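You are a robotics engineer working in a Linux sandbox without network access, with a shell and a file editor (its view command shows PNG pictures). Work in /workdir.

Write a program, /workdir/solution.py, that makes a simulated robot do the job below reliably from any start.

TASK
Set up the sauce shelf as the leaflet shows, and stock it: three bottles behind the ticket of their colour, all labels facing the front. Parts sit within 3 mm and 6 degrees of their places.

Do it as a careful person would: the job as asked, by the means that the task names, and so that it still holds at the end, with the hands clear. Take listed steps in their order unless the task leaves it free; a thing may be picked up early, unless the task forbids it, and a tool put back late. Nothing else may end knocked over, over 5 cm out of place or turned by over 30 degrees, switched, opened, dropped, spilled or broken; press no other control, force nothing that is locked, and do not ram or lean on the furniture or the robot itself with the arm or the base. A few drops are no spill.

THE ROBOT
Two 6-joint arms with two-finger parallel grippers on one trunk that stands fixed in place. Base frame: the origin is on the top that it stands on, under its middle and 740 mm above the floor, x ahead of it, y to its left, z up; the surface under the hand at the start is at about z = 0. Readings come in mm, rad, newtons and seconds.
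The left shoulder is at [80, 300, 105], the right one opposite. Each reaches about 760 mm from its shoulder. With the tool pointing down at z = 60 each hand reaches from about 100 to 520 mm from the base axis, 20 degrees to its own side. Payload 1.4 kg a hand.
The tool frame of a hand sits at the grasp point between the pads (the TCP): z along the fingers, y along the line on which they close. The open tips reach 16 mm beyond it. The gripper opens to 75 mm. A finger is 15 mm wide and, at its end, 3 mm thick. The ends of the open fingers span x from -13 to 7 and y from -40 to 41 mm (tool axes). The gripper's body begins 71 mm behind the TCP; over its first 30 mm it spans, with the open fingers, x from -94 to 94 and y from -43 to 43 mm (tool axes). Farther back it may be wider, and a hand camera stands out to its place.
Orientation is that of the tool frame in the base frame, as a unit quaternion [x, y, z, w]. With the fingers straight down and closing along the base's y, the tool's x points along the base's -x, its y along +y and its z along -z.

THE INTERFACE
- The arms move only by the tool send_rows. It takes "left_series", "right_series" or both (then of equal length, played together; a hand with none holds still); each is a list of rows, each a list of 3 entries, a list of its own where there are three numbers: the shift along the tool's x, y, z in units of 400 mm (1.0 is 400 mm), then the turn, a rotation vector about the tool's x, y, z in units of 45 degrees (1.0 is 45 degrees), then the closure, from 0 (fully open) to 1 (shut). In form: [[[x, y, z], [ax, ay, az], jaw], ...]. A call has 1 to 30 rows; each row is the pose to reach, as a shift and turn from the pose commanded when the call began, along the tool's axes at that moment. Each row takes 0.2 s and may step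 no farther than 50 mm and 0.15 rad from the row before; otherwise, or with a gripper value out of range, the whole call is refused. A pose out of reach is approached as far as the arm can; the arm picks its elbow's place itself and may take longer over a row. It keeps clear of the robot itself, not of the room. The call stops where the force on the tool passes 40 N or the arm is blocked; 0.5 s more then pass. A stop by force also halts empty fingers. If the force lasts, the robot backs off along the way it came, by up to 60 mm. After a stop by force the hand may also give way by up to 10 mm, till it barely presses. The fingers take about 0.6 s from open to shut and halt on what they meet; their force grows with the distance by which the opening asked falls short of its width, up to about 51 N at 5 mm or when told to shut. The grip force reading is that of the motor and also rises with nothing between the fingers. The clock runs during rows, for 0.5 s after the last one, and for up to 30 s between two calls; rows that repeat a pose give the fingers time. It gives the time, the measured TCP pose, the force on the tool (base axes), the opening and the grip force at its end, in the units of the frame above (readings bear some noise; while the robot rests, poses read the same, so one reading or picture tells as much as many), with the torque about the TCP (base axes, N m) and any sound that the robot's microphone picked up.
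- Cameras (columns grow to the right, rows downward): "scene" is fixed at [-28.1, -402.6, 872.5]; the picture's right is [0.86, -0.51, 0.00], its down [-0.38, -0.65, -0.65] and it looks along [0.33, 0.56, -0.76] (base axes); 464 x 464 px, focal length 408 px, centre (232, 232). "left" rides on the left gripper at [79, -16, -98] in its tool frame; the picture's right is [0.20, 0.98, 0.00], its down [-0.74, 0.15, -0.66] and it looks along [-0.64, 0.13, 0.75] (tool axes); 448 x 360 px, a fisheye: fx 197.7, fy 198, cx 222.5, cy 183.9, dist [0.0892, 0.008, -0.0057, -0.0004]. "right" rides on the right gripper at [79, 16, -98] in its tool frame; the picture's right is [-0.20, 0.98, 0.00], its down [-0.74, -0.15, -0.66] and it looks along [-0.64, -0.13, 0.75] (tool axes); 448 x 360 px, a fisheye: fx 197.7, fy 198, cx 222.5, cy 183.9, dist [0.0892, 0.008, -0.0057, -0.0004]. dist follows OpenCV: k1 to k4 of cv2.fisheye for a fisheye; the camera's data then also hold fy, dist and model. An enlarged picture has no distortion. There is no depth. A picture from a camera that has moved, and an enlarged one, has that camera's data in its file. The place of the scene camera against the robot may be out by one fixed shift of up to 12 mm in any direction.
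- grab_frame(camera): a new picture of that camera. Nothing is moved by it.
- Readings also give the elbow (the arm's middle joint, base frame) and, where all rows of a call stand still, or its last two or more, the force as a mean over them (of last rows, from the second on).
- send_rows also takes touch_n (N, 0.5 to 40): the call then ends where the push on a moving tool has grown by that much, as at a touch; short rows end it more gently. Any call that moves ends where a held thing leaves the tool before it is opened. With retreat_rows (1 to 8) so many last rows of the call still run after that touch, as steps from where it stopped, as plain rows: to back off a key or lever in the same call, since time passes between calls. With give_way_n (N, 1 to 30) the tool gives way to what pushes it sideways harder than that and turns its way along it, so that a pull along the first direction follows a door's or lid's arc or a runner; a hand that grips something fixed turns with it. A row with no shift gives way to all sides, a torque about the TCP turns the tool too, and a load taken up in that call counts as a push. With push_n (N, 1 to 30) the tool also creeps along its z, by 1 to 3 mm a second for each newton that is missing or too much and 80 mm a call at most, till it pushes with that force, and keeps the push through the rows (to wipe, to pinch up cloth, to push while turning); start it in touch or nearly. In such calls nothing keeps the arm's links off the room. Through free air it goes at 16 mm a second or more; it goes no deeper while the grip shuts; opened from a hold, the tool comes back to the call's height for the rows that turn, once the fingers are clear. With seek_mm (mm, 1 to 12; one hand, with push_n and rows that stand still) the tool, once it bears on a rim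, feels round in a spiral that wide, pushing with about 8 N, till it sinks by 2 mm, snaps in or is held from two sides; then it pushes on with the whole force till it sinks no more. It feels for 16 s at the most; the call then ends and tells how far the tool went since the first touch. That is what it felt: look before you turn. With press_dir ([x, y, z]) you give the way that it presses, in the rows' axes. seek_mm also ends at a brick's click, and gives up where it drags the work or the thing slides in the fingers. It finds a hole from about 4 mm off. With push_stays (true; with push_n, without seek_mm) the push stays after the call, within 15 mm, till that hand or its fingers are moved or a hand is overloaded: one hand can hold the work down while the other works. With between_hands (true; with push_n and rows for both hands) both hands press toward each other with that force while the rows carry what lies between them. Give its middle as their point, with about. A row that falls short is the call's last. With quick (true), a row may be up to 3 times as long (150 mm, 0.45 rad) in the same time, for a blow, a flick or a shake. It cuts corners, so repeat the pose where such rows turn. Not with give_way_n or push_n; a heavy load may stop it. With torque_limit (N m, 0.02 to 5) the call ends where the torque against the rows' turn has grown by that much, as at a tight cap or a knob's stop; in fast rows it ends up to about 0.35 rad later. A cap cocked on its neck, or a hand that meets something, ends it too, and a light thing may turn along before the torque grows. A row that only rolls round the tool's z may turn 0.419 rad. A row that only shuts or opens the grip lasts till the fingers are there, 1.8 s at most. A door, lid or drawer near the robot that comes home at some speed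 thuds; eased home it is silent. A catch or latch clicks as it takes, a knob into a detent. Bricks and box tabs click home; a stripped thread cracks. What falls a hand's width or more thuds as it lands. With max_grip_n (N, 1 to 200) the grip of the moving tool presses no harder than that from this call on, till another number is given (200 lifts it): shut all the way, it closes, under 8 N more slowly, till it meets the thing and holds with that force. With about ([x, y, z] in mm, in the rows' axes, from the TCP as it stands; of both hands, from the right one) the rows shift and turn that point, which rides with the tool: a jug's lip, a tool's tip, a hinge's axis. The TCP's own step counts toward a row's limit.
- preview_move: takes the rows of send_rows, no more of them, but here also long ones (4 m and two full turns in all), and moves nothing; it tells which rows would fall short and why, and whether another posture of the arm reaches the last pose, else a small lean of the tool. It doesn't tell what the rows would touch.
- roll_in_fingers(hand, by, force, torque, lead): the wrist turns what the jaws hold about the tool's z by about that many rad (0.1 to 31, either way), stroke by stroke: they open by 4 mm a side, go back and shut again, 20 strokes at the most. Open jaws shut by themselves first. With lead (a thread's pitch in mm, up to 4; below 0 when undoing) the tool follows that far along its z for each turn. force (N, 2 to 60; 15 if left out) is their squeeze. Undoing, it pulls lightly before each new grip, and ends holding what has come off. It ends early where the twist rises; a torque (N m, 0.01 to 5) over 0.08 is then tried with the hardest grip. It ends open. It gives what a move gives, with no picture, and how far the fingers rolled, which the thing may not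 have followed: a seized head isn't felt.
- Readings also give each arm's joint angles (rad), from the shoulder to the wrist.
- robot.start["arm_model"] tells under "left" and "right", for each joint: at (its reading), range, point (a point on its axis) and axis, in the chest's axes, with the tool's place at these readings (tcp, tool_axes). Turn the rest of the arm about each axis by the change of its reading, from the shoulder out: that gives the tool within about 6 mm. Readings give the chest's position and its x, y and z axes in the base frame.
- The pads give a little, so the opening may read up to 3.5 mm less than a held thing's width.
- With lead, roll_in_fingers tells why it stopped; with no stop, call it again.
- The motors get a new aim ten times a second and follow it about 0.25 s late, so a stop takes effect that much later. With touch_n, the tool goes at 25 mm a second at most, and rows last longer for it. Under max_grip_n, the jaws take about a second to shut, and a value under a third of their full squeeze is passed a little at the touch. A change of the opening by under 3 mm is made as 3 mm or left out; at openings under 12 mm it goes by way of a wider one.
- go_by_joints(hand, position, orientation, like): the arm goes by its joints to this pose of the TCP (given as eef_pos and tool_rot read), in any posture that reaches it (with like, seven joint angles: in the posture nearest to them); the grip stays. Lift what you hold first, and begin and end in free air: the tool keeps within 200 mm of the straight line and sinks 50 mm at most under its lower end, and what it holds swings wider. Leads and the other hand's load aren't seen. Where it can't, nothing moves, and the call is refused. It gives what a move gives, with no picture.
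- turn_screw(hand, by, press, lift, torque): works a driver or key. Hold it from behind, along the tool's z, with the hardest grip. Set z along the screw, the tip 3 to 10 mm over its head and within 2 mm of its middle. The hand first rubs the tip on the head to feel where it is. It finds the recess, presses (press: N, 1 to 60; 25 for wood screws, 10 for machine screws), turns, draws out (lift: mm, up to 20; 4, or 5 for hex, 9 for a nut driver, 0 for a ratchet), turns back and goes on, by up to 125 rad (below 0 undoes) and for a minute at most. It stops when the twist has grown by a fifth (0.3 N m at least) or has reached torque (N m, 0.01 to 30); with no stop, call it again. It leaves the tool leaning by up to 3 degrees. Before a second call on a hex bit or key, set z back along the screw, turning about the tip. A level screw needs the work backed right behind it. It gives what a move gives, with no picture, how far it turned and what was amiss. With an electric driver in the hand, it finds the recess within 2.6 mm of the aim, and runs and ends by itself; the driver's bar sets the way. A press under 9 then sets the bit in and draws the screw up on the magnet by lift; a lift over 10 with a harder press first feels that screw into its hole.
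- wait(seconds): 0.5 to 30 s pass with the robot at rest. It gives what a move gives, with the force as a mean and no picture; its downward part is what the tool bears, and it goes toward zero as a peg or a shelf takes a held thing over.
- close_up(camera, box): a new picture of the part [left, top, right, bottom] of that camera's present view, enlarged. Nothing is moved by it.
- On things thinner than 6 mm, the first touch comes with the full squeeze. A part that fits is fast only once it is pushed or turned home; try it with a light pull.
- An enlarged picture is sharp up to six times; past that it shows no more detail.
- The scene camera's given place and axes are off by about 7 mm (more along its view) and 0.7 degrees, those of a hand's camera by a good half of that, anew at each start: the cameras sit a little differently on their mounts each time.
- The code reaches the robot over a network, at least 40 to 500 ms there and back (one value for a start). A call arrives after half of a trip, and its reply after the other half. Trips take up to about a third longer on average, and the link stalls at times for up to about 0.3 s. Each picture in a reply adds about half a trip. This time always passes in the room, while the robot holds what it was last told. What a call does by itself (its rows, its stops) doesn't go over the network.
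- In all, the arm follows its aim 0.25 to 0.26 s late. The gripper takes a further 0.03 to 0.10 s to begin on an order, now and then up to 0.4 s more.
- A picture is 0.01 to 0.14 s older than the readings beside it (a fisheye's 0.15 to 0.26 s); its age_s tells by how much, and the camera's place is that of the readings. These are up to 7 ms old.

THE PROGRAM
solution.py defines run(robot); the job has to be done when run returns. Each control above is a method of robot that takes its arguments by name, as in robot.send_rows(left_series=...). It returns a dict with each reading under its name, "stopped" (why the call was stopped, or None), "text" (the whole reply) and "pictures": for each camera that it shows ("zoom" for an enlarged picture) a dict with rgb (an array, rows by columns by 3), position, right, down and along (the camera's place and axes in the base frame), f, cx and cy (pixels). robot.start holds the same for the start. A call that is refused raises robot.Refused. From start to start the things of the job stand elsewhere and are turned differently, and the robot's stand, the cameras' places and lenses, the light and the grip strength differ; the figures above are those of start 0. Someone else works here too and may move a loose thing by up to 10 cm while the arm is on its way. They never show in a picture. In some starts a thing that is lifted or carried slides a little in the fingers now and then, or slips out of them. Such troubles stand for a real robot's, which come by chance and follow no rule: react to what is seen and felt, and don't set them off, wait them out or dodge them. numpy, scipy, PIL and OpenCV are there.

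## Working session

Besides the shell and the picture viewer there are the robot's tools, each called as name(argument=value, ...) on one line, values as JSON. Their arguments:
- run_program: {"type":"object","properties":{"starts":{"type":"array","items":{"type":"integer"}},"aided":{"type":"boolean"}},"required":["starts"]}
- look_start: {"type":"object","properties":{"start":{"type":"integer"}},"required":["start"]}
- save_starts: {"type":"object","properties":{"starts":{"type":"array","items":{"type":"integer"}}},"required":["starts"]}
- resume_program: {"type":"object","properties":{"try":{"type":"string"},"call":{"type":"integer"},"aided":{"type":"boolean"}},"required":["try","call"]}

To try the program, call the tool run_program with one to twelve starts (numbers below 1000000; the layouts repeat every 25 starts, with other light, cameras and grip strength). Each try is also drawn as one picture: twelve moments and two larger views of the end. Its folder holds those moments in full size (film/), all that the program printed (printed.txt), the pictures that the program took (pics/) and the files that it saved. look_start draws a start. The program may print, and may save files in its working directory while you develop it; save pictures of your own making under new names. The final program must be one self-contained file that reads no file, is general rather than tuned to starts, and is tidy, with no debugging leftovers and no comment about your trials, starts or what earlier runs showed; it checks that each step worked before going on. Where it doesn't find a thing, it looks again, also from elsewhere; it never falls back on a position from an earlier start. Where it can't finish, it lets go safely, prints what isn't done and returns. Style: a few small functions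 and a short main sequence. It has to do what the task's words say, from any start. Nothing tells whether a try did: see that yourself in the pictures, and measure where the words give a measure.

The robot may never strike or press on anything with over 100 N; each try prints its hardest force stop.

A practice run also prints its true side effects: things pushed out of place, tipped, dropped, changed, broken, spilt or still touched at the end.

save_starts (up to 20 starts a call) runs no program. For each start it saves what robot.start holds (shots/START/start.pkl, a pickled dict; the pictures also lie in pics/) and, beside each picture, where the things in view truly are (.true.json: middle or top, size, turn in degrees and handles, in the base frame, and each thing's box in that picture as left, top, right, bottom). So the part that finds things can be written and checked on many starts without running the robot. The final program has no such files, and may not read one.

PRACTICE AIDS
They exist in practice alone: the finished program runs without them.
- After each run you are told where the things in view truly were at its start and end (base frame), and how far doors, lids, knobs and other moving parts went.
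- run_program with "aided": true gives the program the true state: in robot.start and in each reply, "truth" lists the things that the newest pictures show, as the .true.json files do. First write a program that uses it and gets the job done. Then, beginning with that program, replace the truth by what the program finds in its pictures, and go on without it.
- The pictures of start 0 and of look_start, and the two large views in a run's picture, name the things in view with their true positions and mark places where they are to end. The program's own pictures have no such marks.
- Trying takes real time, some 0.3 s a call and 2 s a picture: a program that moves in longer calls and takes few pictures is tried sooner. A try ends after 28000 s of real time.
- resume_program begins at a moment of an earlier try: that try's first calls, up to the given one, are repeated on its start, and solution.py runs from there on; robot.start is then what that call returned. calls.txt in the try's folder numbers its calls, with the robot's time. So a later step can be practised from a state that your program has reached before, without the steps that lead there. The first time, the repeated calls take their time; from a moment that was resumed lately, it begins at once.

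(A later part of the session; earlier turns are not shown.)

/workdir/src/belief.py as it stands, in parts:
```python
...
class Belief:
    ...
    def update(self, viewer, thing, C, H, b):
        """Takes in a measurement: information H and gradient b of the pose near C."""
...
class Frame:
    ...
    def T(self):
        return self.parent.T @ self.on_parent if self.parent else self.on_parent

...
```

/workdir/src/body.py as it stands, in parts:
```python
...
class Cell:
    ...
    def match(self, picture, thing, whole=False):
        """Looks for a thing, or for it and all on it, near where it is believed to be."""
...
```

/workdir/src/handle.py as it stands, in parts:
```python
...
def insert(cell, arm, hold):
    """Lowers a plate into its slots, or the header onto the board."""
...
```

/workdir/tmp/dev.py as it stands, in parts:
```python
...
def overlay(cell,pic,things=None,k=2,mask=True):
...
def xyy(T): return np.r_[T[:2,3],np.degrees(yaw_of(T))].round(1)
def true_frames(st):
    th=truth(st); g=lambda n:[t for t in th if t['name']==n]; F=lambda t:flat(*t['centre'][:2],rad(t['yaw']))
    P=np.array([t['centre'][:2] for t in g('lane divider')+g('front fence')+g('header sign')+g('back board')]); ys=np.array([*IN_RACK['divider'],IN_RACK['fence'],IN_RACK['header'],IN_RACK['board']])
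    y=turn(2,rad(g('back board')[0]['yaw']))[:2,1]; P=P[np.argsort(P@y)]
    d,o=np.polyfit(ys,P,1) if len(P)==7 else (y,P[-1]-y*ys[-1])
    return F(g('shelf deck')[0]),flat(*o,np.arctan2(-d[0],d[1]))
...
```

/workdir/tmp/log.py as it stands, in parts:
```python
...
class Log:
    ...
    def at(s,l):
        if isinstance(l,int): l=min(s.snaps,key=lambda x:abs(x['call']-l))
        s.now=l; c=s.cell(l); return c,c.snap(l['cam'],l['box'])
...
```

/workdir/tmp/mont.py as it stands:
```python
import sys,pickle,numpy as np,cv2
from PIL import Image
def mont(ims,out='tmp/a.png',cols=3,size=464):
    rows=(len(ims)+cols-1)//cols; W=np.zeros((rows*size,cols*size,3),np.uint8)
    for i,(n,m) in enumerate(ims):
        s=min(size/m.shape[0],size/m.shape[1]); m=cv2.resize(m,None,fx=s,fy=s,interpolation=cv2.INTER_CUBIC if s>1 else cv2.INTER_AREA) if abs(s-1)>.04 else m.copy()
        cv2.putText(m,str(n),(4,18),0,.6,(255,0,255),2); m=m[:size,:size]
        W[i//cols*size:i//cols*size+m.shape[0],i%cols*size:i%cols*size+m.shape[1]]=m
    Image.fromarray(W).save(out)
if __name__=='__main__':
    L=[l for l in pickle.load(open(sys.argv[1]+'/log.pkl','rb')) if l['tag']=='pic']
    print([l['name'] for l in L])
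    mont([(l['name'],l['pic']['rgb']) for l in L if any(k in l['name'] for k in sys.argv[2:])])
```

```bash
cd /workdir && cat runs/018_start22/say.txt | head -40; cat runs/018_start3/say.txt | head -30; sed -n '/MARK/,$p' runs/018_start0/say.txt | cut -c1-220 | head -150
```

```text
[28 43s c4]    locate deck ok 275 1.0 [-11.6  -6.   10.3] [-2.9  1.7  0.2]
[31 51s c5]    locate deck ok 245 0.98 [-1.3  5.5 -2.6] [-0.4  0.4 -0.1]
[33 56s c5]    locate deck ok 231 1.0 [2.5 2.3 0.2] [ 0.5 -0.4  0.2]
[35 59s c5]    locate deck ok 240 0.99 [ 3.  -1.9  0.5] [-0.3 -0.4  0.4]
[38 65s c5]    locate deck ok 310 0.92 [-0.2  1.4 -1. ] [ 0.4  0.1 -0.1]
[40 69s c5]    locate deck ok 233 1.0 [ 0.2  3.  -1.5] [ 0.4  0.1 -0.1]
[42 74s c6]    locate deck ok 270 1.0 [-0.7 -0.8  0.6] [-0.2  0.2  0.3]
[44 79s c7]    locate rack NO 732 0.49 [0. 0. 0.] [0. 0. 0.]
[47 89s c8]    locate rack NO 727 0.48 [-0.  0.  0.] [-0. -0. -0.]
[50 96s c9]    locate rack NO 559 0.49 [-0.  0.  0.] [ 0. -0. -0.]
[53 104s c9]    locate rack NO 742 0.44 [-0.  0.  0.] [-0. -0. -0.]
[56 113s c10]    locate rack NO 704 0.29 [ 0.  0. -0.] [ 0. -0.  0.]
[58 117s c11]    locate rack NO 746 0.15 [ 0.  0. -0.] [-0. -0. -0.]
[58 117s c11] END deck [279.7 291.4   0. ] 96.7
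[58 117s c11] END rack [322. 556.   0.] 155.0
[58 117s c11] END holder [   0.    0. -900.] 0.0
[58 117s c11] END divider [369.3 657.5  33. ] 155.0
[58 117s c11] END divider [355.  626.7  33. ] 155.0
[58 117s c11] END divider [340.6 595.9  33. ] 155.0
[58 117s c11] END divider [326.2 565.1  33. ] 155.0
[58 117s c11] END fence [311.6 533.8  33. ] 155.0
[58 117s c11] END header [294.3 496.6   5. ] 155.0
[58 117s c11] END board [275.7 456.8  33. ] 155.0
[58 117s c11] END ticket [ -78.    0. -881.] 0.0
[58 117s c11] END ticket [   0.    0. -881.] 0.0
[58 117s c11] END ticket [  78.    0. -881.] 0.0
[28 50s c4]    locate deck ok 242 0.99 [-14.2  15.9  -0.2] [ 0.3  4.2 -2.4]
[30 56s c5]    locate deck ok 310 0.92 [-13.6   1.9   3.4] [-0.1  0.4 -0.1]
[32 60s c5]    locate deck ok 349 0.95 [-0.5  1.2 -0.2] [ 0.  -0.2  0.2]
[34 64s c5]    locate deck ok 245 1.0 [-0.5 -1.2  1. ] [-0.1  0.  -0. ]
[37 72s c5]    locate deck ok 273 0.92 [-1.6 -0.8  0.1] [-0.2  0.2 -0.2]
[39 76s c5]    locate deck ok 247 1.0 [-1.2 -0.1  0.7] [0.2 0.3 0.3]
[41 81s c6]    locate deck ok 321 0.94 [ 0.3 -0.7  0.5] [-0.  -0.   0.1]
[43 86s c7]    locate rack NO 672 0.58 [ 0.  0. -0.] [-0. -0. -0.]
[45 90s c8]    locate rack NO 813 0.58 [0. 0. 0.] [-0. -0.  0.]
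[47 95s c9]    locate rack NO 719 0.4 [-0.  0. -0.] [ 0. -0.  0.]
[49 99s c10]    locate rack NO 713 0.46 [ 0.  0. -0.] [0. 0. 0.]
[51 104s c10]    locate rack NO 665 0.23 [0. 0. 0.] [-0.  0.  0.]
[54 114s c11]    locate rack NO 778 0.24 [ 0.  0. -0.] [ 0. -0.  0.]
[54 114s c11] END deck [378.  269.8   0. ] -175.6
[54 114s c11] END rack [148. 526.   0.] 25.0
[54 114s c11] END holder [   0.    0. -900.] 0.0
[54 114s c11] END divider [195.3 424.5  33. ] 25.0
[54 114s c11] END divider [181.  455.3  33. ] 25.0
[54 114s c11] END divider [166.6 486.1  33. ] 25.0
[54 114s c11] END divider [152.2 516.9  33. ] 25.0
[54 114s c11] END fence [137.6 548.2  33. ] 25.0
[54 114s c11] END header [120.3 585.4   5. ] 25.0
[54 114s c11] END board [101.7 625.2  33. ] 25.0
[54 114s c11] END ticket [ -78.    0. -881.] 0.0
[54 114s c11] END ticket [   0.    0. -881.] 0.0
[54 114s c11] END ticket [  78.    0. -881.] 0.0
[99 210s c21] MARK
[99 210s c26] PLAN divider [('left', np.float64(0.99), array([ 0.,  0., 37.]), 20, 3), ('left', np.float64(0.99), array([ 0.,  0., 37.]), 20, 3)]
[102 225s c26]    locate rack ok 616 0.79 [0.9 0.  0.7] [ 0.3 -0.1 -0.1]
[103 225s c26]    locate divider ok 68 0.84 [-0.3 -0.1 -0.1] [-0.2  0.  -0.1]
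[111 239s c26]    locate deck ok 152 1.0 [0.3 1.  0.4] [ 0.2  0.1 -0.2]
[112 239s c26]    locate divider ok 48 0.96 [ 0.7 -0.4  0.2] [-0.4  0.5  0.5]
[116 245s c26]    locate deck ok 49 1.0 [ 0.1 -1.3 -0.6] [-0.1  0.1 -0.2]
[116 245s c26]    locate divider ok 48 1.0 [ 0.   0.  -0.4] [-0.1  0.2  0. ]
[116 245s c26] line up [[-0.3, -0.2, 15.8], [-0.3, -0.0, 15.2], [-0.3, -0.1, 15.7], [-0.3, -0.0, 15.1]]
[117 246s c26] sunk [[-0.1, -0.1, 14.8], [-0.1, -0.0, 14.2], [-0.1, -0.1, 14.7], [-0.1, -0.0, 14.2]] [ 0.3 -0.6  0.8 -1.1  0.1 -0.5]
[118 248s c26] sunk [[-0.1, 0.8, 10.2], [-0.1, 0.4, 10.4], [-0.1, 0.8, 10.2], [-0.1, 0.4, 10.5]] [ 0.2 -0.4  0.3 -0.6  0.1 -0.2]
[119 249s c26] sunk [[-0.5, 0.4, 9.6], [-0.5, -0.1, 9.6], [-0.5, 0.4, 9.6], [-0.5, -0.1, 9.6]] [ 0.1 -0.3  0.6 -1.   0.2  0.1]
[119 249s c26] sunk [[-0.5, 0.4, 9.6], [-0.5, -0.1, 9.6], [-0.5, 0.4, 9.6], [-0.5, -0.1, 9.6]] [ 0.1 -0.3  0.6 -1.   0.2  0.1]
[119 249s c26] sunk [[-0.5, 0.4, 9.6], [-0.5, -0.1, 9.6], [-0.5, 0.4, 9.6], [-0.5, -0.1, 9.6]] [ 0.1 -0.3  0.6 -1.   0.2  0.1]
[121 251s c26]    locate deck ok 43 1.0 [ 0.1 -0.1 -0.5] [-0.1  0.   0. ]
[121 251s c26]    locate divider ok 44 0.69 [-0.2 -0.  -0.2] [-0.1  0.4  0.1]
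[121 251s c26] sunk [[-0.5, 0.0, 2.1], [-0.5, -0.2, 2.1], [-0.5, -0.0, 2.1], [-0.5, -0.2, 2.1]] [ 0.1  0.2  0.8 -1.5  0.2  0.2]
[125 256s c26]    locate deck ok 163 0.98 [ 0.5 -0.2  0.3] [-0.  -0.2  0. ]
[126 256s c26]    locate divider ok 71 0.64 [ 0.   0.4 -0.5] [-0.4  0.4 -0. ]
[126 256s c26] SITS divider [ 0.   0.3 -0.4 -0.4  0.4 -0. ]
[126 256s c26] MARK
[126 256s c29] PLAN divider [('left', np.float64(0.99), array([ 0.,  0., 37.]), 10, 3), ('left', np.float64(0.99), array([ 0.,  0., 37.]), 10, 3)]
[128 262s c29]    locate rack ok 622 0.72 [0.5 2.8 1.1] [ 0.3 -0.1  0.2]
[129 262s c29]    locate divider ok 87 0.73 [ 0.1 -0.2 -0. ] [-0.5  0.   0. ]
[136 275s c29]    locate deck ok 272 0.95 [ 0.3 -0.6 -0.1] [-0.1 -0.  -0.2]
[137 275s c29]    locate divider ok 48 0.99 [ 1.3 -0.1 -0. ] [-0.2  0.5  0.1]
[141 281s c29]    locate deck ok 68 1.0 [-0.6 -0.3 -0.4] [-0.2 -0.1  0.2]
[141 281s c29]    locate divider ok 49 0.99 [ 0.2  0.1 -0.9] [-0.1  0.1 -0. ]
[141 281s c29] line up [[1.3, 0.4, 16.4], [1.3, 0.1, 17.1], [1.3, 0.4, 16.5], [1.3, 0.1, 17.2]]
[144 283s c30]    locate deck ok 61 1.0 [ 0.5 -0.5  0.5] [-0.1 -0.2  0. ]
[144 283s c30]    locate divider ok 49 1.0 [ 0.1  0.1 -0.6] [-0.1  0.1  0. ]
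[144 283s c30] line up [[1.1, 0.6, 15.5], [1.1, 0.4, 15.8], [1.1, 0.6, 15.5], [1.1, 0.3, 15.8]]
[147 286s c30]    locate deck ok 60 1.0 [0.3 0.2 0.1] [ 0.  -0.1  0. ]
[147 286s c30]    locate divider ok 49 1.0 [ 0.1  0.  -0.4] [-0.  0.  0.]
[147 286s c30] line up [[0.2, 0.0, 15.3], [0.2, 0.6, 15.2], [0.2, 0.1, 15.3], [0.2, 0.7, 15.2]]
[148 288s c30] sunk [[0.2, 0.5, 15.3], [0.2, 1.0, 15.2], [0.2, 0.6, 15.3], [0.2, 1.1, 15.2]] [ 0.3  0.1 -0.2  0.6 -0.6 -0.2]
[149 289s c30] sunk [[-1.8, -0.8, 14.4], [-1.8, -0.4, 13.6], [-1.8, -0.8, 14.3], [-1.8, -0.3, 13.5]] [ 0.2  0.   0.3 -0.3 -0.3 -0.4]
[150 291s c30] sunk [[-0.1, -0.5, 8.7], [-0.1, -0.3, 8.7], [-0.1, -0.5, 8.7], [-0.1, -0.3, 8.7]] [ 0.1  0.1  0.4 -0.4 -0.1 -0.4]
[150 291s c30] sunk [[-0.1, -0.5, 8.7], [-0.1, -0.3, 8.7], [-0.1, -0.5, 8.7], [-0.1, -0.3, 8.7]] [ 0.1  0.1  0.4 -0.4 -0.1 -0.4]
[150 291s c30] sunk [[-0.1, -0.5, 8.7], [-0.1, -0.3, 8.7], [-0.1, -0.5, 8.7], [-0.1, -0.3, 8.7]] [ 0.1  0.1  0.4 -0.4 -0.1 -0.4]
[152 292s c30]    locate deck ok 47 1.0 [-0.1  0.3 -0.1] [ 0.   0.  -0.1]
[152 292s c30]    locate divider ok 45 0.61 [-0.   0.  -0.3] [-0.  0.  0.]
[152 292s c30] sunk [[-0.2, -0.4, 0.2], [-0.2, -0.1, 0.5], [-0.2, -0.3, 0.2], [-0.2, -0.0, 0.5]] [-0.1  0.5  0.5 -0.5  0.1 -0.4]
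[156 297s c30]    locate deck ok 158 0.99 [ 0.8 -0.8 -0.2] [-0.1 -0.1 -0.1]
[157 297s c30]    locate divider NO 58 0.55 [ 0.  0. -0.] [-0. -0.  0.]
[157 297s c30] not seen after
[157 297s c30] SITS divider [0. 0. 0. 0. 0. 0.]
[157 297s c30] MARK
[157 297s c31] PLAN divider [('left', np.float64(0.99), array([ 0.,  0., 37.]), 10, 3), ('left', np.float64(0.99), array([ 0.,  0., 37.]), 10, 3)]
[159 302s c31]    locate rack ok 586 0.72 [0.6 2.1 1.4] [ 0.3 -0.1  0.1]
[160 302s c31]    locate divider ok 81 0.67 [ 0.2 -0.2 -0. ] [-0.4  0.   0. ]
[169 318s c32]    locate deck ok 383 0.91 [ 1.3 -0.5  0.3] [-0.1 -0.2 -0.2]
[170 318s c32]    locate divider ok 48 0.99 [ 1.  -0.2 -0.1] [-0.3  0.6  0. ]
[174 324s c32]    locate deck ok 84 1.0 [ 0.1 -0.  -0.6] [-0.  -0.1  0.1]
[174 324s c32]    locate divider ok 49 1.0 [-0.  -0.  -0.1] [-0.1  0.   0. ]
[174 324s c32] line up [[0.3, 0.0, 15.6], [0.3, -0.1, 15.7], [0.3, 0.0, 15.6], [0.3, -0.1, 15.7]]
[175 325s c32] sunk [[-0.1, 0.1, 14.6], [-0.1, -0.1, 14.3], [-0.1, 0.1, 14.5], [-0.1, -0.2, 14.2]] [-0.2  0.2  0.1 -0.   0.5  0.1]
[176 327s c32] sunk [[0.2, 0.0, 14.3], [0.2, -0.2, 14.1], [0.2, -0.0, 14.2], [0.2, -0.3, 14.0]] [-0.1  0.1  0.7 -0.7  0.5  0.2]
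[177 328s c32] sunk [[-0.6, 0.2, 7.7], [-0.6, 0.3, 7.6], [-0.6, 0.3, 7.7], [-0.6, 0.3, 7.5]] [-0.   0.1  0.6 -0.7  0.4  0.2]
[177 328s c32] sunk [[-0.6, 0.2, 7.7], [-0.6, 0.3, 7.6], [-0.6, 0.3, 7.7], [-0.6, 0.3, 7.5]] [-0.   0.1  0.6 -0.7  0.4  0.2]
[177 328s c32] sunk [[-0.6, 0.2, 7.7], [-0.6, 0.3, 7.6], [-0.6, 0.3, 7.7], [-0.6, 0.3, 7.5]] [-0.   0.1  0.6 -0.7  0.4  0.2]
[179 330s c32]    locate deck ok 61 1.0 [0.8 0.3 0.2] [ 0.1 -0.1 -0.1]
[179 330s c32]    locate divider ok 45 0.64 [ 0.  -0.  -0.8] [-0.   0.2 -0. ]
[179 330s c32] sunk [[-0.0, 0.1, 1.0], [-0.0, 0.3, 0.8], [-0.0, 0.1, 1.0], [-0.0, 0.3, 0.8]] [ 0.1  0.3  1.1 -1.2  0.3 -0. ]
[183 335s c32]    locate deck ok 170 0.99 [-0.1 -0.7  0. ] [-0.1 -0.   0. ]
[184 335s c32]    locate divider NO 55 0.55 [-0.  0.  0.] [-0. -0.  0.]
[184 335s c32] not seen after
[184 335s c32] SITS divider [0. 0. 0. 0. 0. 0.]
[184 335s c32] MARK
[184 335s c32] PLAN divider [('left', np.float64(0.99), array([ 0.,  0., 37.]), 10, 3), ('left', np.float64(0.99), array([ 0.,  0., 37.]), 10, 3)]
[186 340s c32]    locate rack ok 508 0.73 [0.2 2.2 0.5] [0.4 0.  0.1]
[187 340s c33]    locate divider ok 88 0.75 [ 0.2 -0.3 -0. ] [-0.4  0.   0.1]
[195 355s c33]    locate deck ok 482 0.9 [ 1.4 -0.6  0.7] [-0.1 -0.2 -0.2]
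[196 355s c33]    locate divider ok 47 0.99 [ 0.3 -0.1 -1.5] [-0.1  0.9  0. ]
[200 361s c33]    locate deck ok 70 0.96 [-0.  -0.3 -0.4] [-0.1 -0.1  0. ]
[200 361s c33]    locate divider ok 47 1.0 [-0.  -0.1  0. ] [-0.1 -0.   0. ]
[200 361s c33] line up [[0.4, -0.0, 16.6], [0.4, -0.1, 16.7], [0.4, -0.0, 16.6], [0.4, -0.1, 16.7]]
[201 363s c33] sunk [[-0.1, -0.3, 15.4], [-0.1, -0.6, 15.5], [-0.1, -0.4, 15.4], [-0.1, -0.6, 15.5]] [-0.  -0.4  0.9 -1.   0.  -0.2]
[202 364s c33] sunk [[-0.2, 0.3, 11.1], [-0.2, 0.2, 11.2], [-0.2, 0.3, 11.1], [-0.2, 0.2, 11.2]] [-0.  -0.2  0.5 -0.7 -0.  -0.1]
[203 366s c33] sunk [[-0.0, 0.2, 8.8], [-0.0, 0.1, 9.0], [-0.0, 0.1, 8.8], [-0.0, 0.1, 9.1]] [-0.  -0.   0.5 -0.7 -0.  -0.1]
[203 366s c33] sunk [[-0.0, 0.2, 8.8], [-0.0, 0.1, 9.0], [-0.0, 0.1, 8.8], [-0.0, 0.1, 9.1]] [-0.  -0.   0.5 -0.7 -0.  -0.1]
[203 366s c33] sunk [[-0.0, 0.2, 8.8], [-0.0, 0.1, 9.0], [-0.0, 0.1, 8.8], [-0.0, 0.1, 9.1]] [-0.  -0.   0.5 -0.7 -0.  -0.1]
[205 367s c33]    locate deck ok 62 0.97 [-0.2 -0.5 -0.5] [-0.1 -0.   0. ]
[205 367s c33]    locate divider ok 47 0.94 [ 0.1  0.1 -1. ] [ 0.   0.1 -0. ]
[205 367s c33] sunk [[0.2, 0.3, 1.3], [0.2, 0.1, 1.6], [0.2, 0.2, 1.3], [0.2, 0.1, 1.6]] [-0.   0.4  0.6 -1.1 -0.  -0. ]
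[209 372s c33]    locate deck ok 163 1.0 [ 1.  -0.4  0.1] [-0.1 -0.1 -0.1]
[210 372s c33]    locate divider ok 55 0.83 [ 0.2  0.3 -1.1] [-0.4  0.5 -0.1]
[210 372s c33] SITS divider [ 0.2  0.2 -1.1 -0.4  0.5 -0.1]
[210 372s c33] MARK
[210 372s c34] PLAN board [('left', np.float64(0.96), array([  0.,   0., 118.]), 30, 3), ('left', np.float64(0.52), array([  0.,   0., 118.]), 30, 3)]
[212 379s c34]    locate rack ok 404 0.89 [ 0.2  3.2 -1.1] [ 0.5 -0.1 -0.2]
[213 379s c34]    locate board ok 147 0.96 [-1.   0.  -0.3] [ 0.2 -0.1  0.1]
[223 398s c34]    locate deck ok 298 0.84 [ 1.3 -0.7  0.2] [ 0.  -0.1 -0.2]
[224 398s c34]    locate board ok 77 0.85 [ 1.3 -0.3  4.2] [-0.1  0.  -0.1]
[228 403s c34]    locate deck ok 14 1.0 [-2.7 -0.2  0.4] [0.  0.2 0.4]
[228 403s c34]    locate board ok 44 0.89 [0.2 0.  0.2] [ 0.1 -0.1 -0. ]
[228 403s c34] line up [[2.7, 1.4, 28.7], [2.7, 0.0, 28.8], [2.7, 1.0, 28.7], [2.7, -0.3, 28.8]]
[231 406s c34]    locate deck ok 15 1.0 [0.  1.3 0.4] [ 0.2 -0.1  0. ]
[231 406s c34]    locate board ok 44 0.92 [ 0.  -0.   0.1] [ 0. -0. -0.]
[231 406s c34] line up [[0.2, 0.2, 28.4], [0.2, 0.2, 28.4], [0.2, 0.2, 28.4], [0.2, 0.2, 28.5]]
[232 407s c34] sunk [[-0.0, -1.4, 25.4], [-0.0, -1.1, 25.4], [-0.0, -1.3, 25.4], [-0.0, -1.1, 25.4]] [ 0.2 -1.3  0.8 -0.2 -0.4  0.3]
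[233 408s c34] sunk [[-0.7, -1.1, 25.5], [-0.7, -0.6, 25.5], [-0.7, -1.0, 25.5], [-0.7, -0.5, 25.6]] [ 0.1 -0.8  0.7 -0.3 -0.4  0.2]
[234 410s c34] sunk [[-0.8, -1.5, 21.9], [-0.8, -1.0, 21.9], [-0.8, -1.3, 21.9], [-0.8, -0.8, 21.9]] [ 0.1  0.1 -0.   0.  -0.5 -0. ]
[234 410s c34] sunk [[-0.8, -1.5, 21.9], [-0.8, -1.0, 21.9], [-0.8, -1.3, 21.9], [-0.8, -0.8, 21.9]] [ 0.1  0.1 -0.   0.  -0.5 -0. ]
[234 410s c34] sunk [[-0.8, -1.5, 21.9], [-0.8, -1.0, 21.9], [-0.8, -1.3, 21.9], [-0.8, -0.8, 21.9]] [ 0.1  0.1 -0.   0.  -0.5 -0. ]
[236 412s c34]    locate deck NO 12 1.0 [-0.  0. -0.] [-0. -0.  0.]
[236 412s c34]    locate board ok 37 0.83 [-0.1 -0.5 -0.4] [-0.2 -0.  -0.1]
[236 412s c34] sunk [[0.3, 0.2, 9.4], [0.3, 0.1, 9.9], [0.3, 0.2, 9.5], [0.3, 0.1, 10.1]] [ 0.1  1.7  0.5 -0.8 -0.4 -0.2]
[240 417s c34]    locate deck ok 48 1.0 [ 0.1 -0.9  0.2] [-0.1 -0.1 -0.1]
[241 417s c35]    locate board ok 103 0.85 [ 0.  -0.   0.8] [ 0.1 -0.1 -0.1]
[241 417s c35] SITS board [ 0.  -0.   0.7  0.1 -0.1 -0.1]
[243 425s c35] END deck [285.2 200.5   0. ] -93.8
[243 425s c35] END rack [368.4 488.   -0.2] 7.6
[243 425s c35] END holder [146.5 -50.7   0.2] 120.8
[243 425s c35] END divider [299.  296.1  35.5] -3.8
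[243 425s c35] END divider [294.7 231.9  36. ] -3.8
[243 425s c35] END divider [290.5 168.1  36. ] -3.8
[243 425s c35] END divider [286.5 104.4  34.9] -3.9
[243 425s c35] END fence [365.2 512.3  32.9] 7.6
[243 425s c35] END header [359.7 553.    4.9] 7.6
[243 425s c35] END board [373.6 194.7  36.7] -93.9
[243 425s c35] END green ticket [ 186.5 -117.6   19.3] -59.2
[243 425s c35] END black ticket [146.5 -50.6  19.2] -59.2
[243 425s c35] END yellow ticket [106.6  16.3  19.2] -59.2
[243 425s c35] END green bottle [447.1  90.3   0.7] -144.4
[243 425s c35] END green bottle [300.3 -75.8  -0.1] -52.8
[243 425s c35] END yellow bottle [387.9 -14.9   0.6] 0.3
[243 425s c35] END yellow bottle [ 299.8 -175.8    0.5] -141.8
[243 425s c35] END yellow bottle [464.5   3.5   0.4] -160.6
[243 425s c35] END black bottle [ 462.3 -102.4   -1.5] -11.0
[243 425s c35] END black bottle [300.1   5.3  -0.8] -43.6
[243 425s c35] END black bottle [ 382.5 -185.6    0.5] -90.3
[243 425s c35] END green bottle [ 597.5 -108.7   -0.3] -103.9
```

```bash
cd /workdir && cat tmp/log.py tmp/dev.py | head -120
```

```text
import pickle,sys,json,time,glob,os
sys.path[:0]=['/workdir/tmp','/workdir/src']
from dev import overlay,truth,xyy,true_frames,Image,mont
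import importlib
for _m in 'survey plan handle job'.split():
    if os.path.exists(f'/workdir/src/{_m}.py'): globals().update({k:v for k,v in vars(importlib.import_module(_m)).items() if not k.startswith('__')})
SHAPES={s.name:s for s in [DECK,RACK,HOLDER,DIVIDER,FENCE,BOARD,HEADER,ANY_TICKET,*TICKETS.values(),*BOTTLES.values()]}
SHAPES['ticket holder']=HOLDER
class Log:
    def __init__(s,run):
        run=run if '/' in run else glob.glob(f'/workdir/runs/{run}')[0]; s.run=run; s.L=[]; s.number=int(run.split('start')[-1].split('_')[0])
        with open(run+'/log.pkl','rb') as f:
            try:
                while True: s.L.append(pickle.load(f))
            except (EOFError,pickle.UnpicklingError): pass
        s.start=s.L[0]['reply']; s.snaps=[l for l in s.L if l['kind']=='snap']; s.calls={l['call']:l for l in s.L if l['kind']=='call'}
    def grab_frame(s,camera,**k): return {'pictures':{camera:s.now['data'],'zoom':s.now['data']}}
    close_up=grab_frame
    def cell(s,l):
        c=Cell(s); S=l['state']; c.belief.x,c.belief.P=S['x'].copy(),S['P'].copy(); c.bounds=dict(S['bounds'])
        for d in S['things']:
            f=Frame.__new__(Frame); f.belief,f.shape,f.part,f.local=c.belief,SHAPES[d['name']],d['part'],d['local']; vars(f).update(d['extra']); c.things.append(f)
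        for f,d in zip(c.things,S['things']): f.parent=None if d['parent'] is None else c.arms[d['parent']] if isinstance(d['parent'],str) else c.things[d['parent']]
        for k,d in S['cams'].items(): c.cameras[k].white=d['white']; c.cameras[k].local=d['local']; vars(c.cameras[k]).update(d['extra'])
        for k,d in S['arms'].items(): a=c.arms[k]; vars(a).update(d); a.held=None if d['held'] is None else c.things[d['held']]
        for n,sh in(('deck',DECK),('rack',RACK),('holder',HOLDER)): setattr(c,n,next((t for t in c.things if t.shape is sh),None))
        return c
    def at(s,l):
        if isinstance(l,int): l=min(s.snaps,key=lambda x:abs(x['call']-l))
        s.now=l; c=s.cell(l); return c,c.snap(l['cam'],l['box'])
    def end(s): return s.cell([l for l in s.L if 'state' in l][-1])
def show(run,calls,out='/workdir/tmp/a.png',cols=4,size=448,lines=True):
    G=Log(run); ims=[]
    for l in G.snaps:
        if calls[0]<=l['call']<=calls[1] if isinstance(calls,tuple) else l['call'] in calls:
            c,p=G.at(l); ims.append((l['call'],overlay(c,p,k=max(1,size//440),mask=False) if lines else p.rgb))
    mont(ims[:cols*4],out,cols=cols,size=size)
if __name__=='__main__':
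    a=sys.argv[2]; calls=tuple(map(int,a.split('-'))) if '-' in a else list(map(int,a.split(',')))
    show(sys.argv[1],calls,cols=int(sys.argv[3]) if len(sys.argv)>3 else 4,size=int(sys.argv[4]) if len(sys.argv)>4 else 448,lines=len(sys.argv)<=5)
import pickle,sys,json,time
sys.path.insert(0,'/workdir/tmp'); sys.path.insert(0,'/workdir/src')
from mont import mont
from body import *
from PIL import Image
np.set_printoptions(precision=2,suppress=True,linewidth=200)
def overlay(cell,pic,things=None,k=2,mask=True):
    im=cv2.resize(pic.rgb,None,fx=k,fy=k,interpolation=cv2.INTER_CUBIC)
    if mask:
        m=cv2.resize(pic.clear,None,fx=k,fy=k,interpolation=cv2.INTER_NEAREST); im[cv2.morphologyEx(m,cv2.MORPH_GRADIENT,np.ones((2,2)))>0]=(0,120,255)
    for t in things or cell.things:
        C=inv(pic.T)@t.T; others={o:inv(t.T)@o.T for o in cell.things}
        E=edges_in_view(pic,[t],C,others)
        if len(E):
            for u in (pic.project(carry(C,E[:,:3]))+.5)*k-.5: cv2.circle(im,tuple(np.int32(u*16)),12,(0,255,255),-1,cv2.LINE_AA,4)
    return im
class Old:
    def __init__(s,run,start):
        s.L=pickle.load(open(f'/workdir/runs/{run}/log.pkl','rb')); s.P=[l for l in s.L if l['tag']=='pic']
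        last=None
        for l in s.L:
            if l['tag'] in('rows','jump'): last=l['r']
            if l['tag']=='pic': l['r']=dict(last,pictures={(l['cam'] if 'dist' in l['pic'] or l['pic']['cx']==232 else 'zoom'):l['pic']})
        s.start=pickle.load(open(f'/workdir/shots/{start%25}/start.pkl','rb')); s.i=0
    def grab_frame(s,**k): return s.P[s.i]['r']
    close_up=grab_frame
    def snap(s,cell,i):
        s.i=i; l=s.P[i]; return cell.snap(l['cam'],[0] if 'zoom' in l['r']['pictures'] else None)
def truth(i):
    T={}
    for c in('scene','left','right'):
        for t in json.load(open(f'/workdir/shots/{i%25}/pics/000_{c}.true.json'))['things']: T[(t['name'],tuple(t['centre']))]=t
    return list(T.values())
def xyy(T): return np.r_[T[:2,3],np.degrees(yaw_of(T))].round(1)
def true_frames(st):
    th=truth(st); g=lambda n:[t for t in th if t['name']==n]; F=lambda t:flat(*t['centre'][:2],rad(t['yaw']))
    P=np.array([t['centre'][:2] for t in g('lane divider')+g('front fence')+g('header sign')+g('back board')]); ys=np.array([*IN_RACK['divider'],IN_RACK['fence'],IN_RACK['header'],IN_RACK['board']])
    y=turn(2,rad(g('back board')[0]['yaw']))[:2,1]; P=P[np.argsort(P@y)]
    d,o=np.polyfit(ys,P,1) if len(P)==7 else (y,P[-1]-y*ys[-1])
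    return F(g('shelf deck')[0]),flat(*o,np.arctan2(-d[0],d[1]))
def fill_rack(cell,rack):
    S=lambda sh,y,z=RACK_TOP:cell.add(sh,rack,flat(0,y,0,z),SEATED)
    return [S(DIVIDER,y) for y in IN_RACK['divider']]+[S(FENCE,IN_RACK['fence']),S(HEADER,IN_RACK['header'],5),S(BOARD,IN_RACK['board'])]
```

```bash
cd /workdir && python - <<'E'
import sys; sys.path.insert(0,'tmp')
from log import *
ims=[]
for run,calls in (('018_start22',(44,47)),('018_start3',(43,45))):
    G=Log(run)
    for k in calls:
        c,p=G.at(k); print(run,k,xyy(c.rack.T),xyy(true_frames(G.number)[1]))
        ims.append((k,overlay(c,p,k=2,mask=False)))
mont(ims,'tmp/a.png',cols=2,size=800)
E
```

```text
018_start22 44 [238. 592. -25.] [238.5 596.2 -24.8]
018_start22 47 [238. 592. -25.] [238.5 596.2 -24.8]
018_start3 43 [226. 574.  30.] [228.8 573.6  28.7]
018_start3 45 [226. 574.  30.] [228.8 573.6  28.7]
```

View /workdir/tmp/a.png

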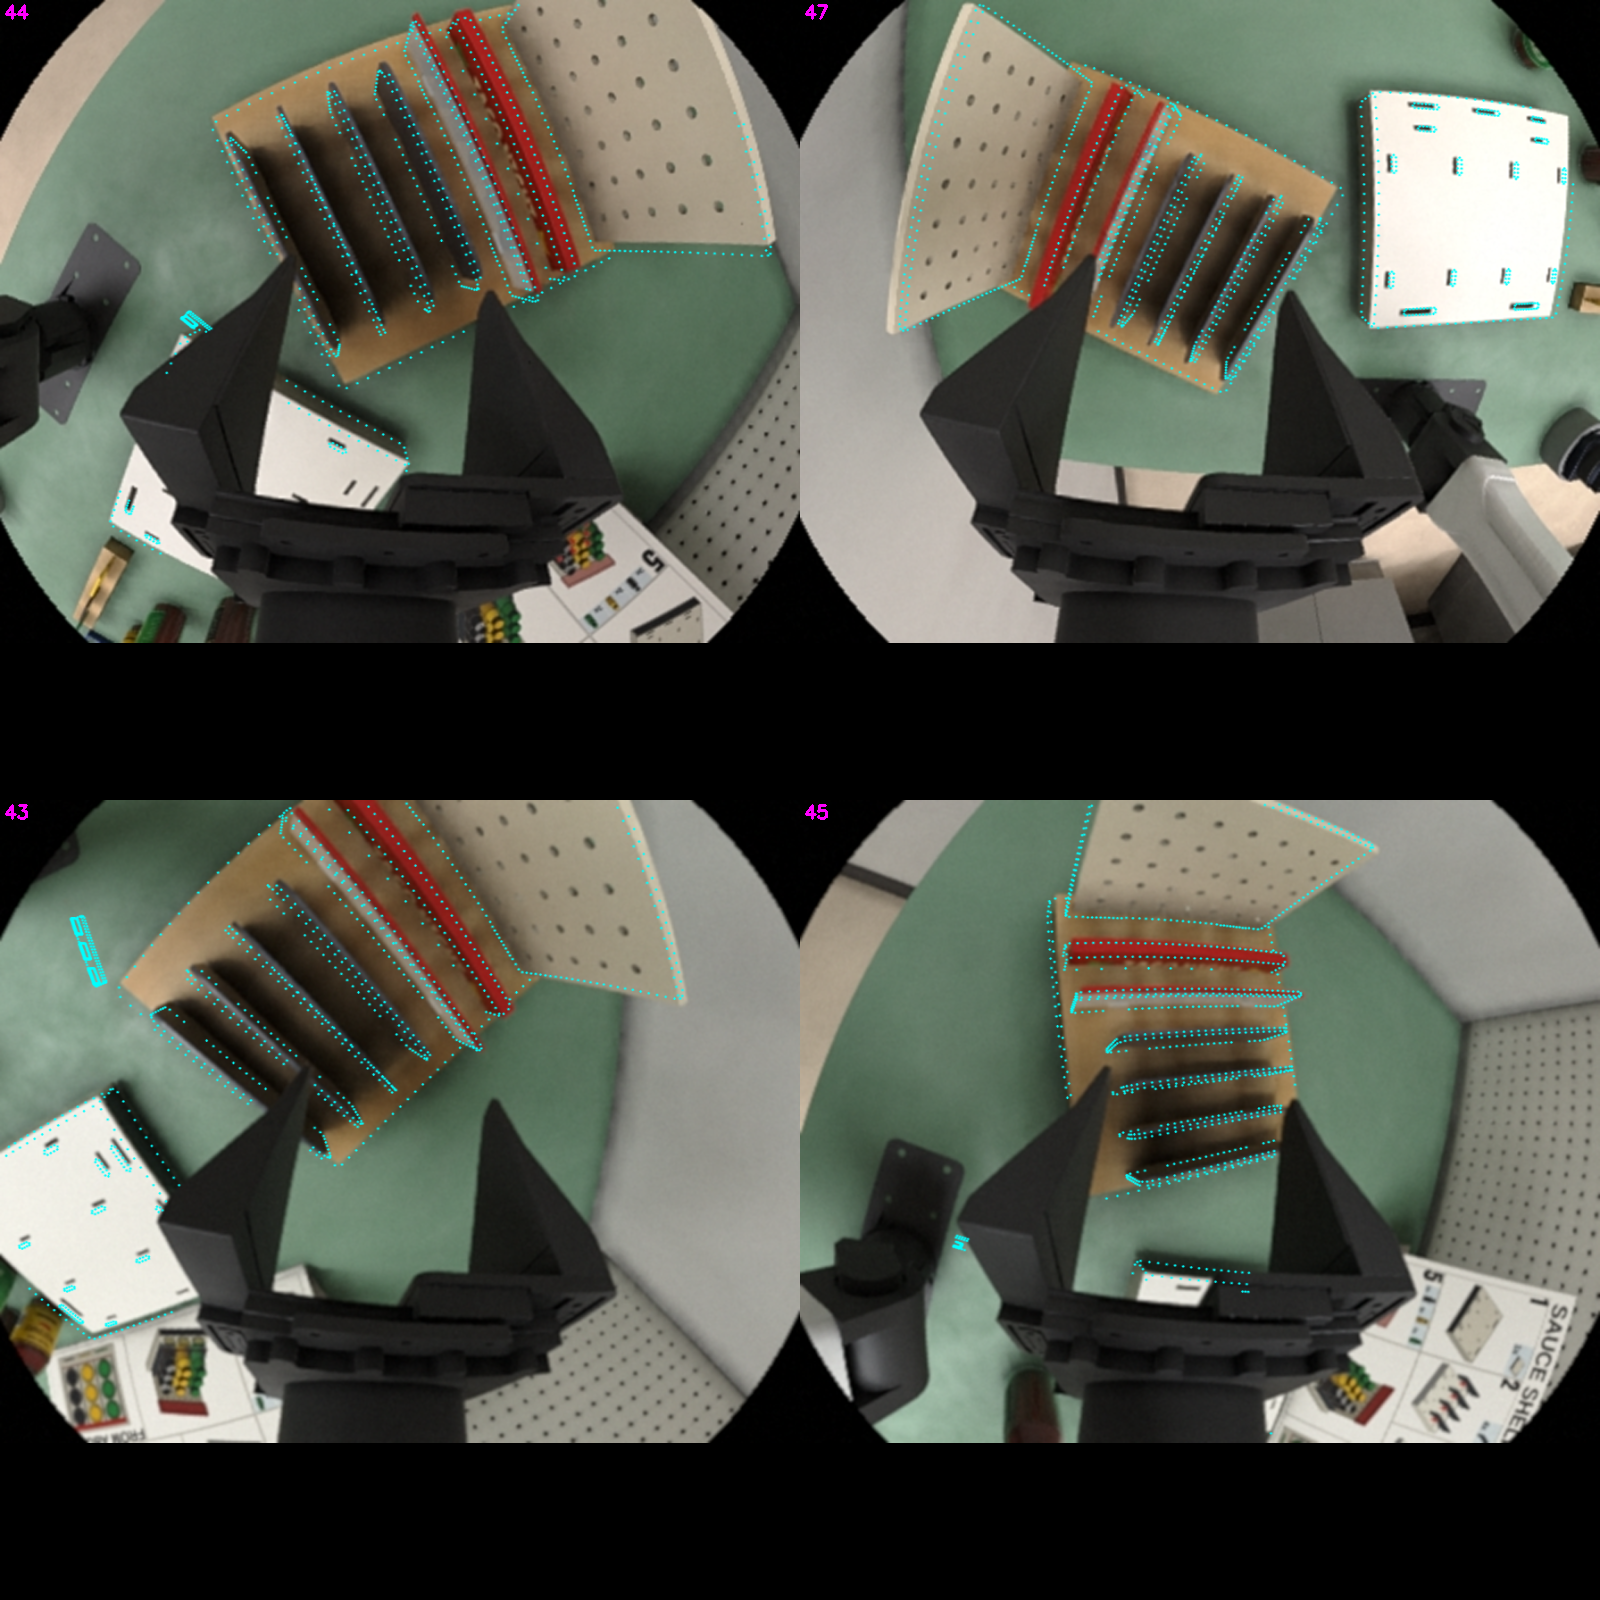

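```bash
cd /workdir && grep -m3 "locate rack" runs/01[678]_start{22,3,0,4}/say.txt; python - <<'E'
import sys; sys.path.insert(0,'tmp')
from log import *
ims=[]
for run in ('017_start22','018_start22','016_start3','018_start3'):
    G=Log(run)
    l=[l for l in G.snaps if 'find_block' in l['by']][1]
    c,p=G.at(l); 
    m=c.match(p,c.rack,whole=True); print(run,l['call'],m.count,m.share, xyy(p.T@m.C), xyy(true_frames(G.number)[1]))
    c.belief.update(p.camera,c.rack,m.C,m.H,m.b); p.T=p.camera.T
    ims.append((run,overlay(c,p,k=2,mask=False)))
mont(ims,'tmp/a.png',cols=2,size=800)
E
```

```text
runs/016_start22/say.txt:[31 52s c5]    locate rack NO 714 0.52 [-0.  0. -0.] [-0.  0.  0.]
runs/016_start22/say.txt:[34 63s c6]    locate rack NO 697 0.43 [-0.  0. -0.] [-0. -0.  0.]
runs/016_start22/say.txt:[37 70s c7]    locate rack NO 630 0.42 [ 0.  0. -0.] [-0. -0. -0.]
runs/017_start22/say.txt:[44 79s c6]    locate rack NO 695 0.55 [-0. -0.  0.] [-0.  0. -0.]
runs/017_start22/say.txt:[47 90s c7]    locate rack ok 735 0.77 [-5.8  6.6  5.3] [1.2 0.3 0.4]
runs/017_start22/say.txt:[51 103s c8]    locate rack ok 355 0.61 [ 2.3 -2.3 -1. ] [-0.1 -0.2  0.2]
runs/018_start22/say.txt:[44 79s c7]    locate rack NO 732 0.49 [0. 0. 0.] [0. 0. 0.]
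runs/018_start22/say.txt:[47 89s c8]    locate rack NO 727 0.48 [-0.  0.  0.] [-0. -0. -0.]
runs/018_start22/say.txt:[50 96s c9]    locate rack NO 559 0.49 [-0.  0.  0.] [ 0. -0. -0.]
runs/016_start3/say.txt:[31 60s c5]    locate rack ok 574 0.67 [  6.5 -15.7  -0.2] [ 0.3 -0.4 -2.3]
runs/016_start3/say.txt:[33 65s c5]    locate rack NO 57 0.95 [-0. -0.  0.] [ 0. -0.  0.]
runs/016_start3/say.txt:[35 70s c5]    locate rack ok 460 0.67 [-2.3 -5.8  0.8] [0.1 0.1 0.1]
runs/018_start3/say.txt:[43 86s c7]    locate rack NO 672 0.58 [ 0.  0. -0.] [-0. -0. -0.]
runs/018_start3/say.txt:[45 90s c8]    locate rack NO 813 0.58 [0. 0. 0.] [-0. -0.  0.]
runs/018_start3/say.txt:[47 95s c9]    locate rack NO 719 0.4 [-0.  0. -0.] [ 0. -0.  0.]
runs/017_start0/say.txt:[43 86s c6]    locate rack ok 718 0.73 [2.2 4.1 1.5] [ 0.3 -0.1  3.2]
runs/017_start0/say.txt:[48 100s c6]    locate rack NO 530 0.5 [ 0.  0. -0.] [-0. -0. -0.]
runs/017_start0/say.txt:[50 104s c7]    locate rack ok 685 0.61 [ 0.5 -1.4 -1. ] [-0.1  0.1 -0.1]
runs/018_start0/say.txt:[44 89s c8]    locate rack ok 626 0.88 [9.2 7.5 2. ] [ 0.3  0.  -1.6]
runs/018_start0/say.txt:[49 104s c8]    locate rack NO 684 0.57 [0. 0. 0.] [0. 0. 0.]
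runs/018_start0/say.txt:[51 107s c8]    locate rack ok 643 0.62 [-1.  -1.8 -1. ] [-0.1  0.1 -0.2]
runs/016_start4/say.txt:[31 56s c5]    locate rack ok 642 0.81 [ -7.7 -14.   -1.1] [ 0.1 -0.1  0.9]
runs/016_start4/say.txt:[33 61s c5]    locate rack ok 410 0.8 [-0.5 -4.3  0.3] [ 0.   0.  -0.1]
runs/016_start4/say.txt:[35 65s c5]    locate rack ok 587 0.86 [-0.3 -0.3 -0.1] [-0.   0.1 -0. ]
runs/018_start4/say.txt:[44 86s c7]    locate rack ok 629 0.78 [ 2.2  3.7 -0.3] [0.3 0.3 1.4]
runs/018_start4/say.txt:[49 100s c8]    locate rack ok 586 0.71 [ 1.  -2.4 -0.9] [-0.   0.  -0.3]
runs/018_start4/say.txt:[51 104s c8]    locate rack ok 507 0.68 [ 0.2 -0.1  0. ] [0. 0. 0.]
017_start22 44 696 0.5538092701118806 [235.7 597.2 -24. ] [238.5 596.2 -24.8]
018_start22 44 732 0.489158829676071 [237.8 598.9 -24.7] [238.5 596.2 -24.8]
016_start3 31 574 0.6675240054869684 [233.  575.1  27.8] [228.8 573.6  28.7]
018_start3 43 672 0.5748987854251011 [226.4 578.2  28.8] [228.8 573.6  28.7]
```

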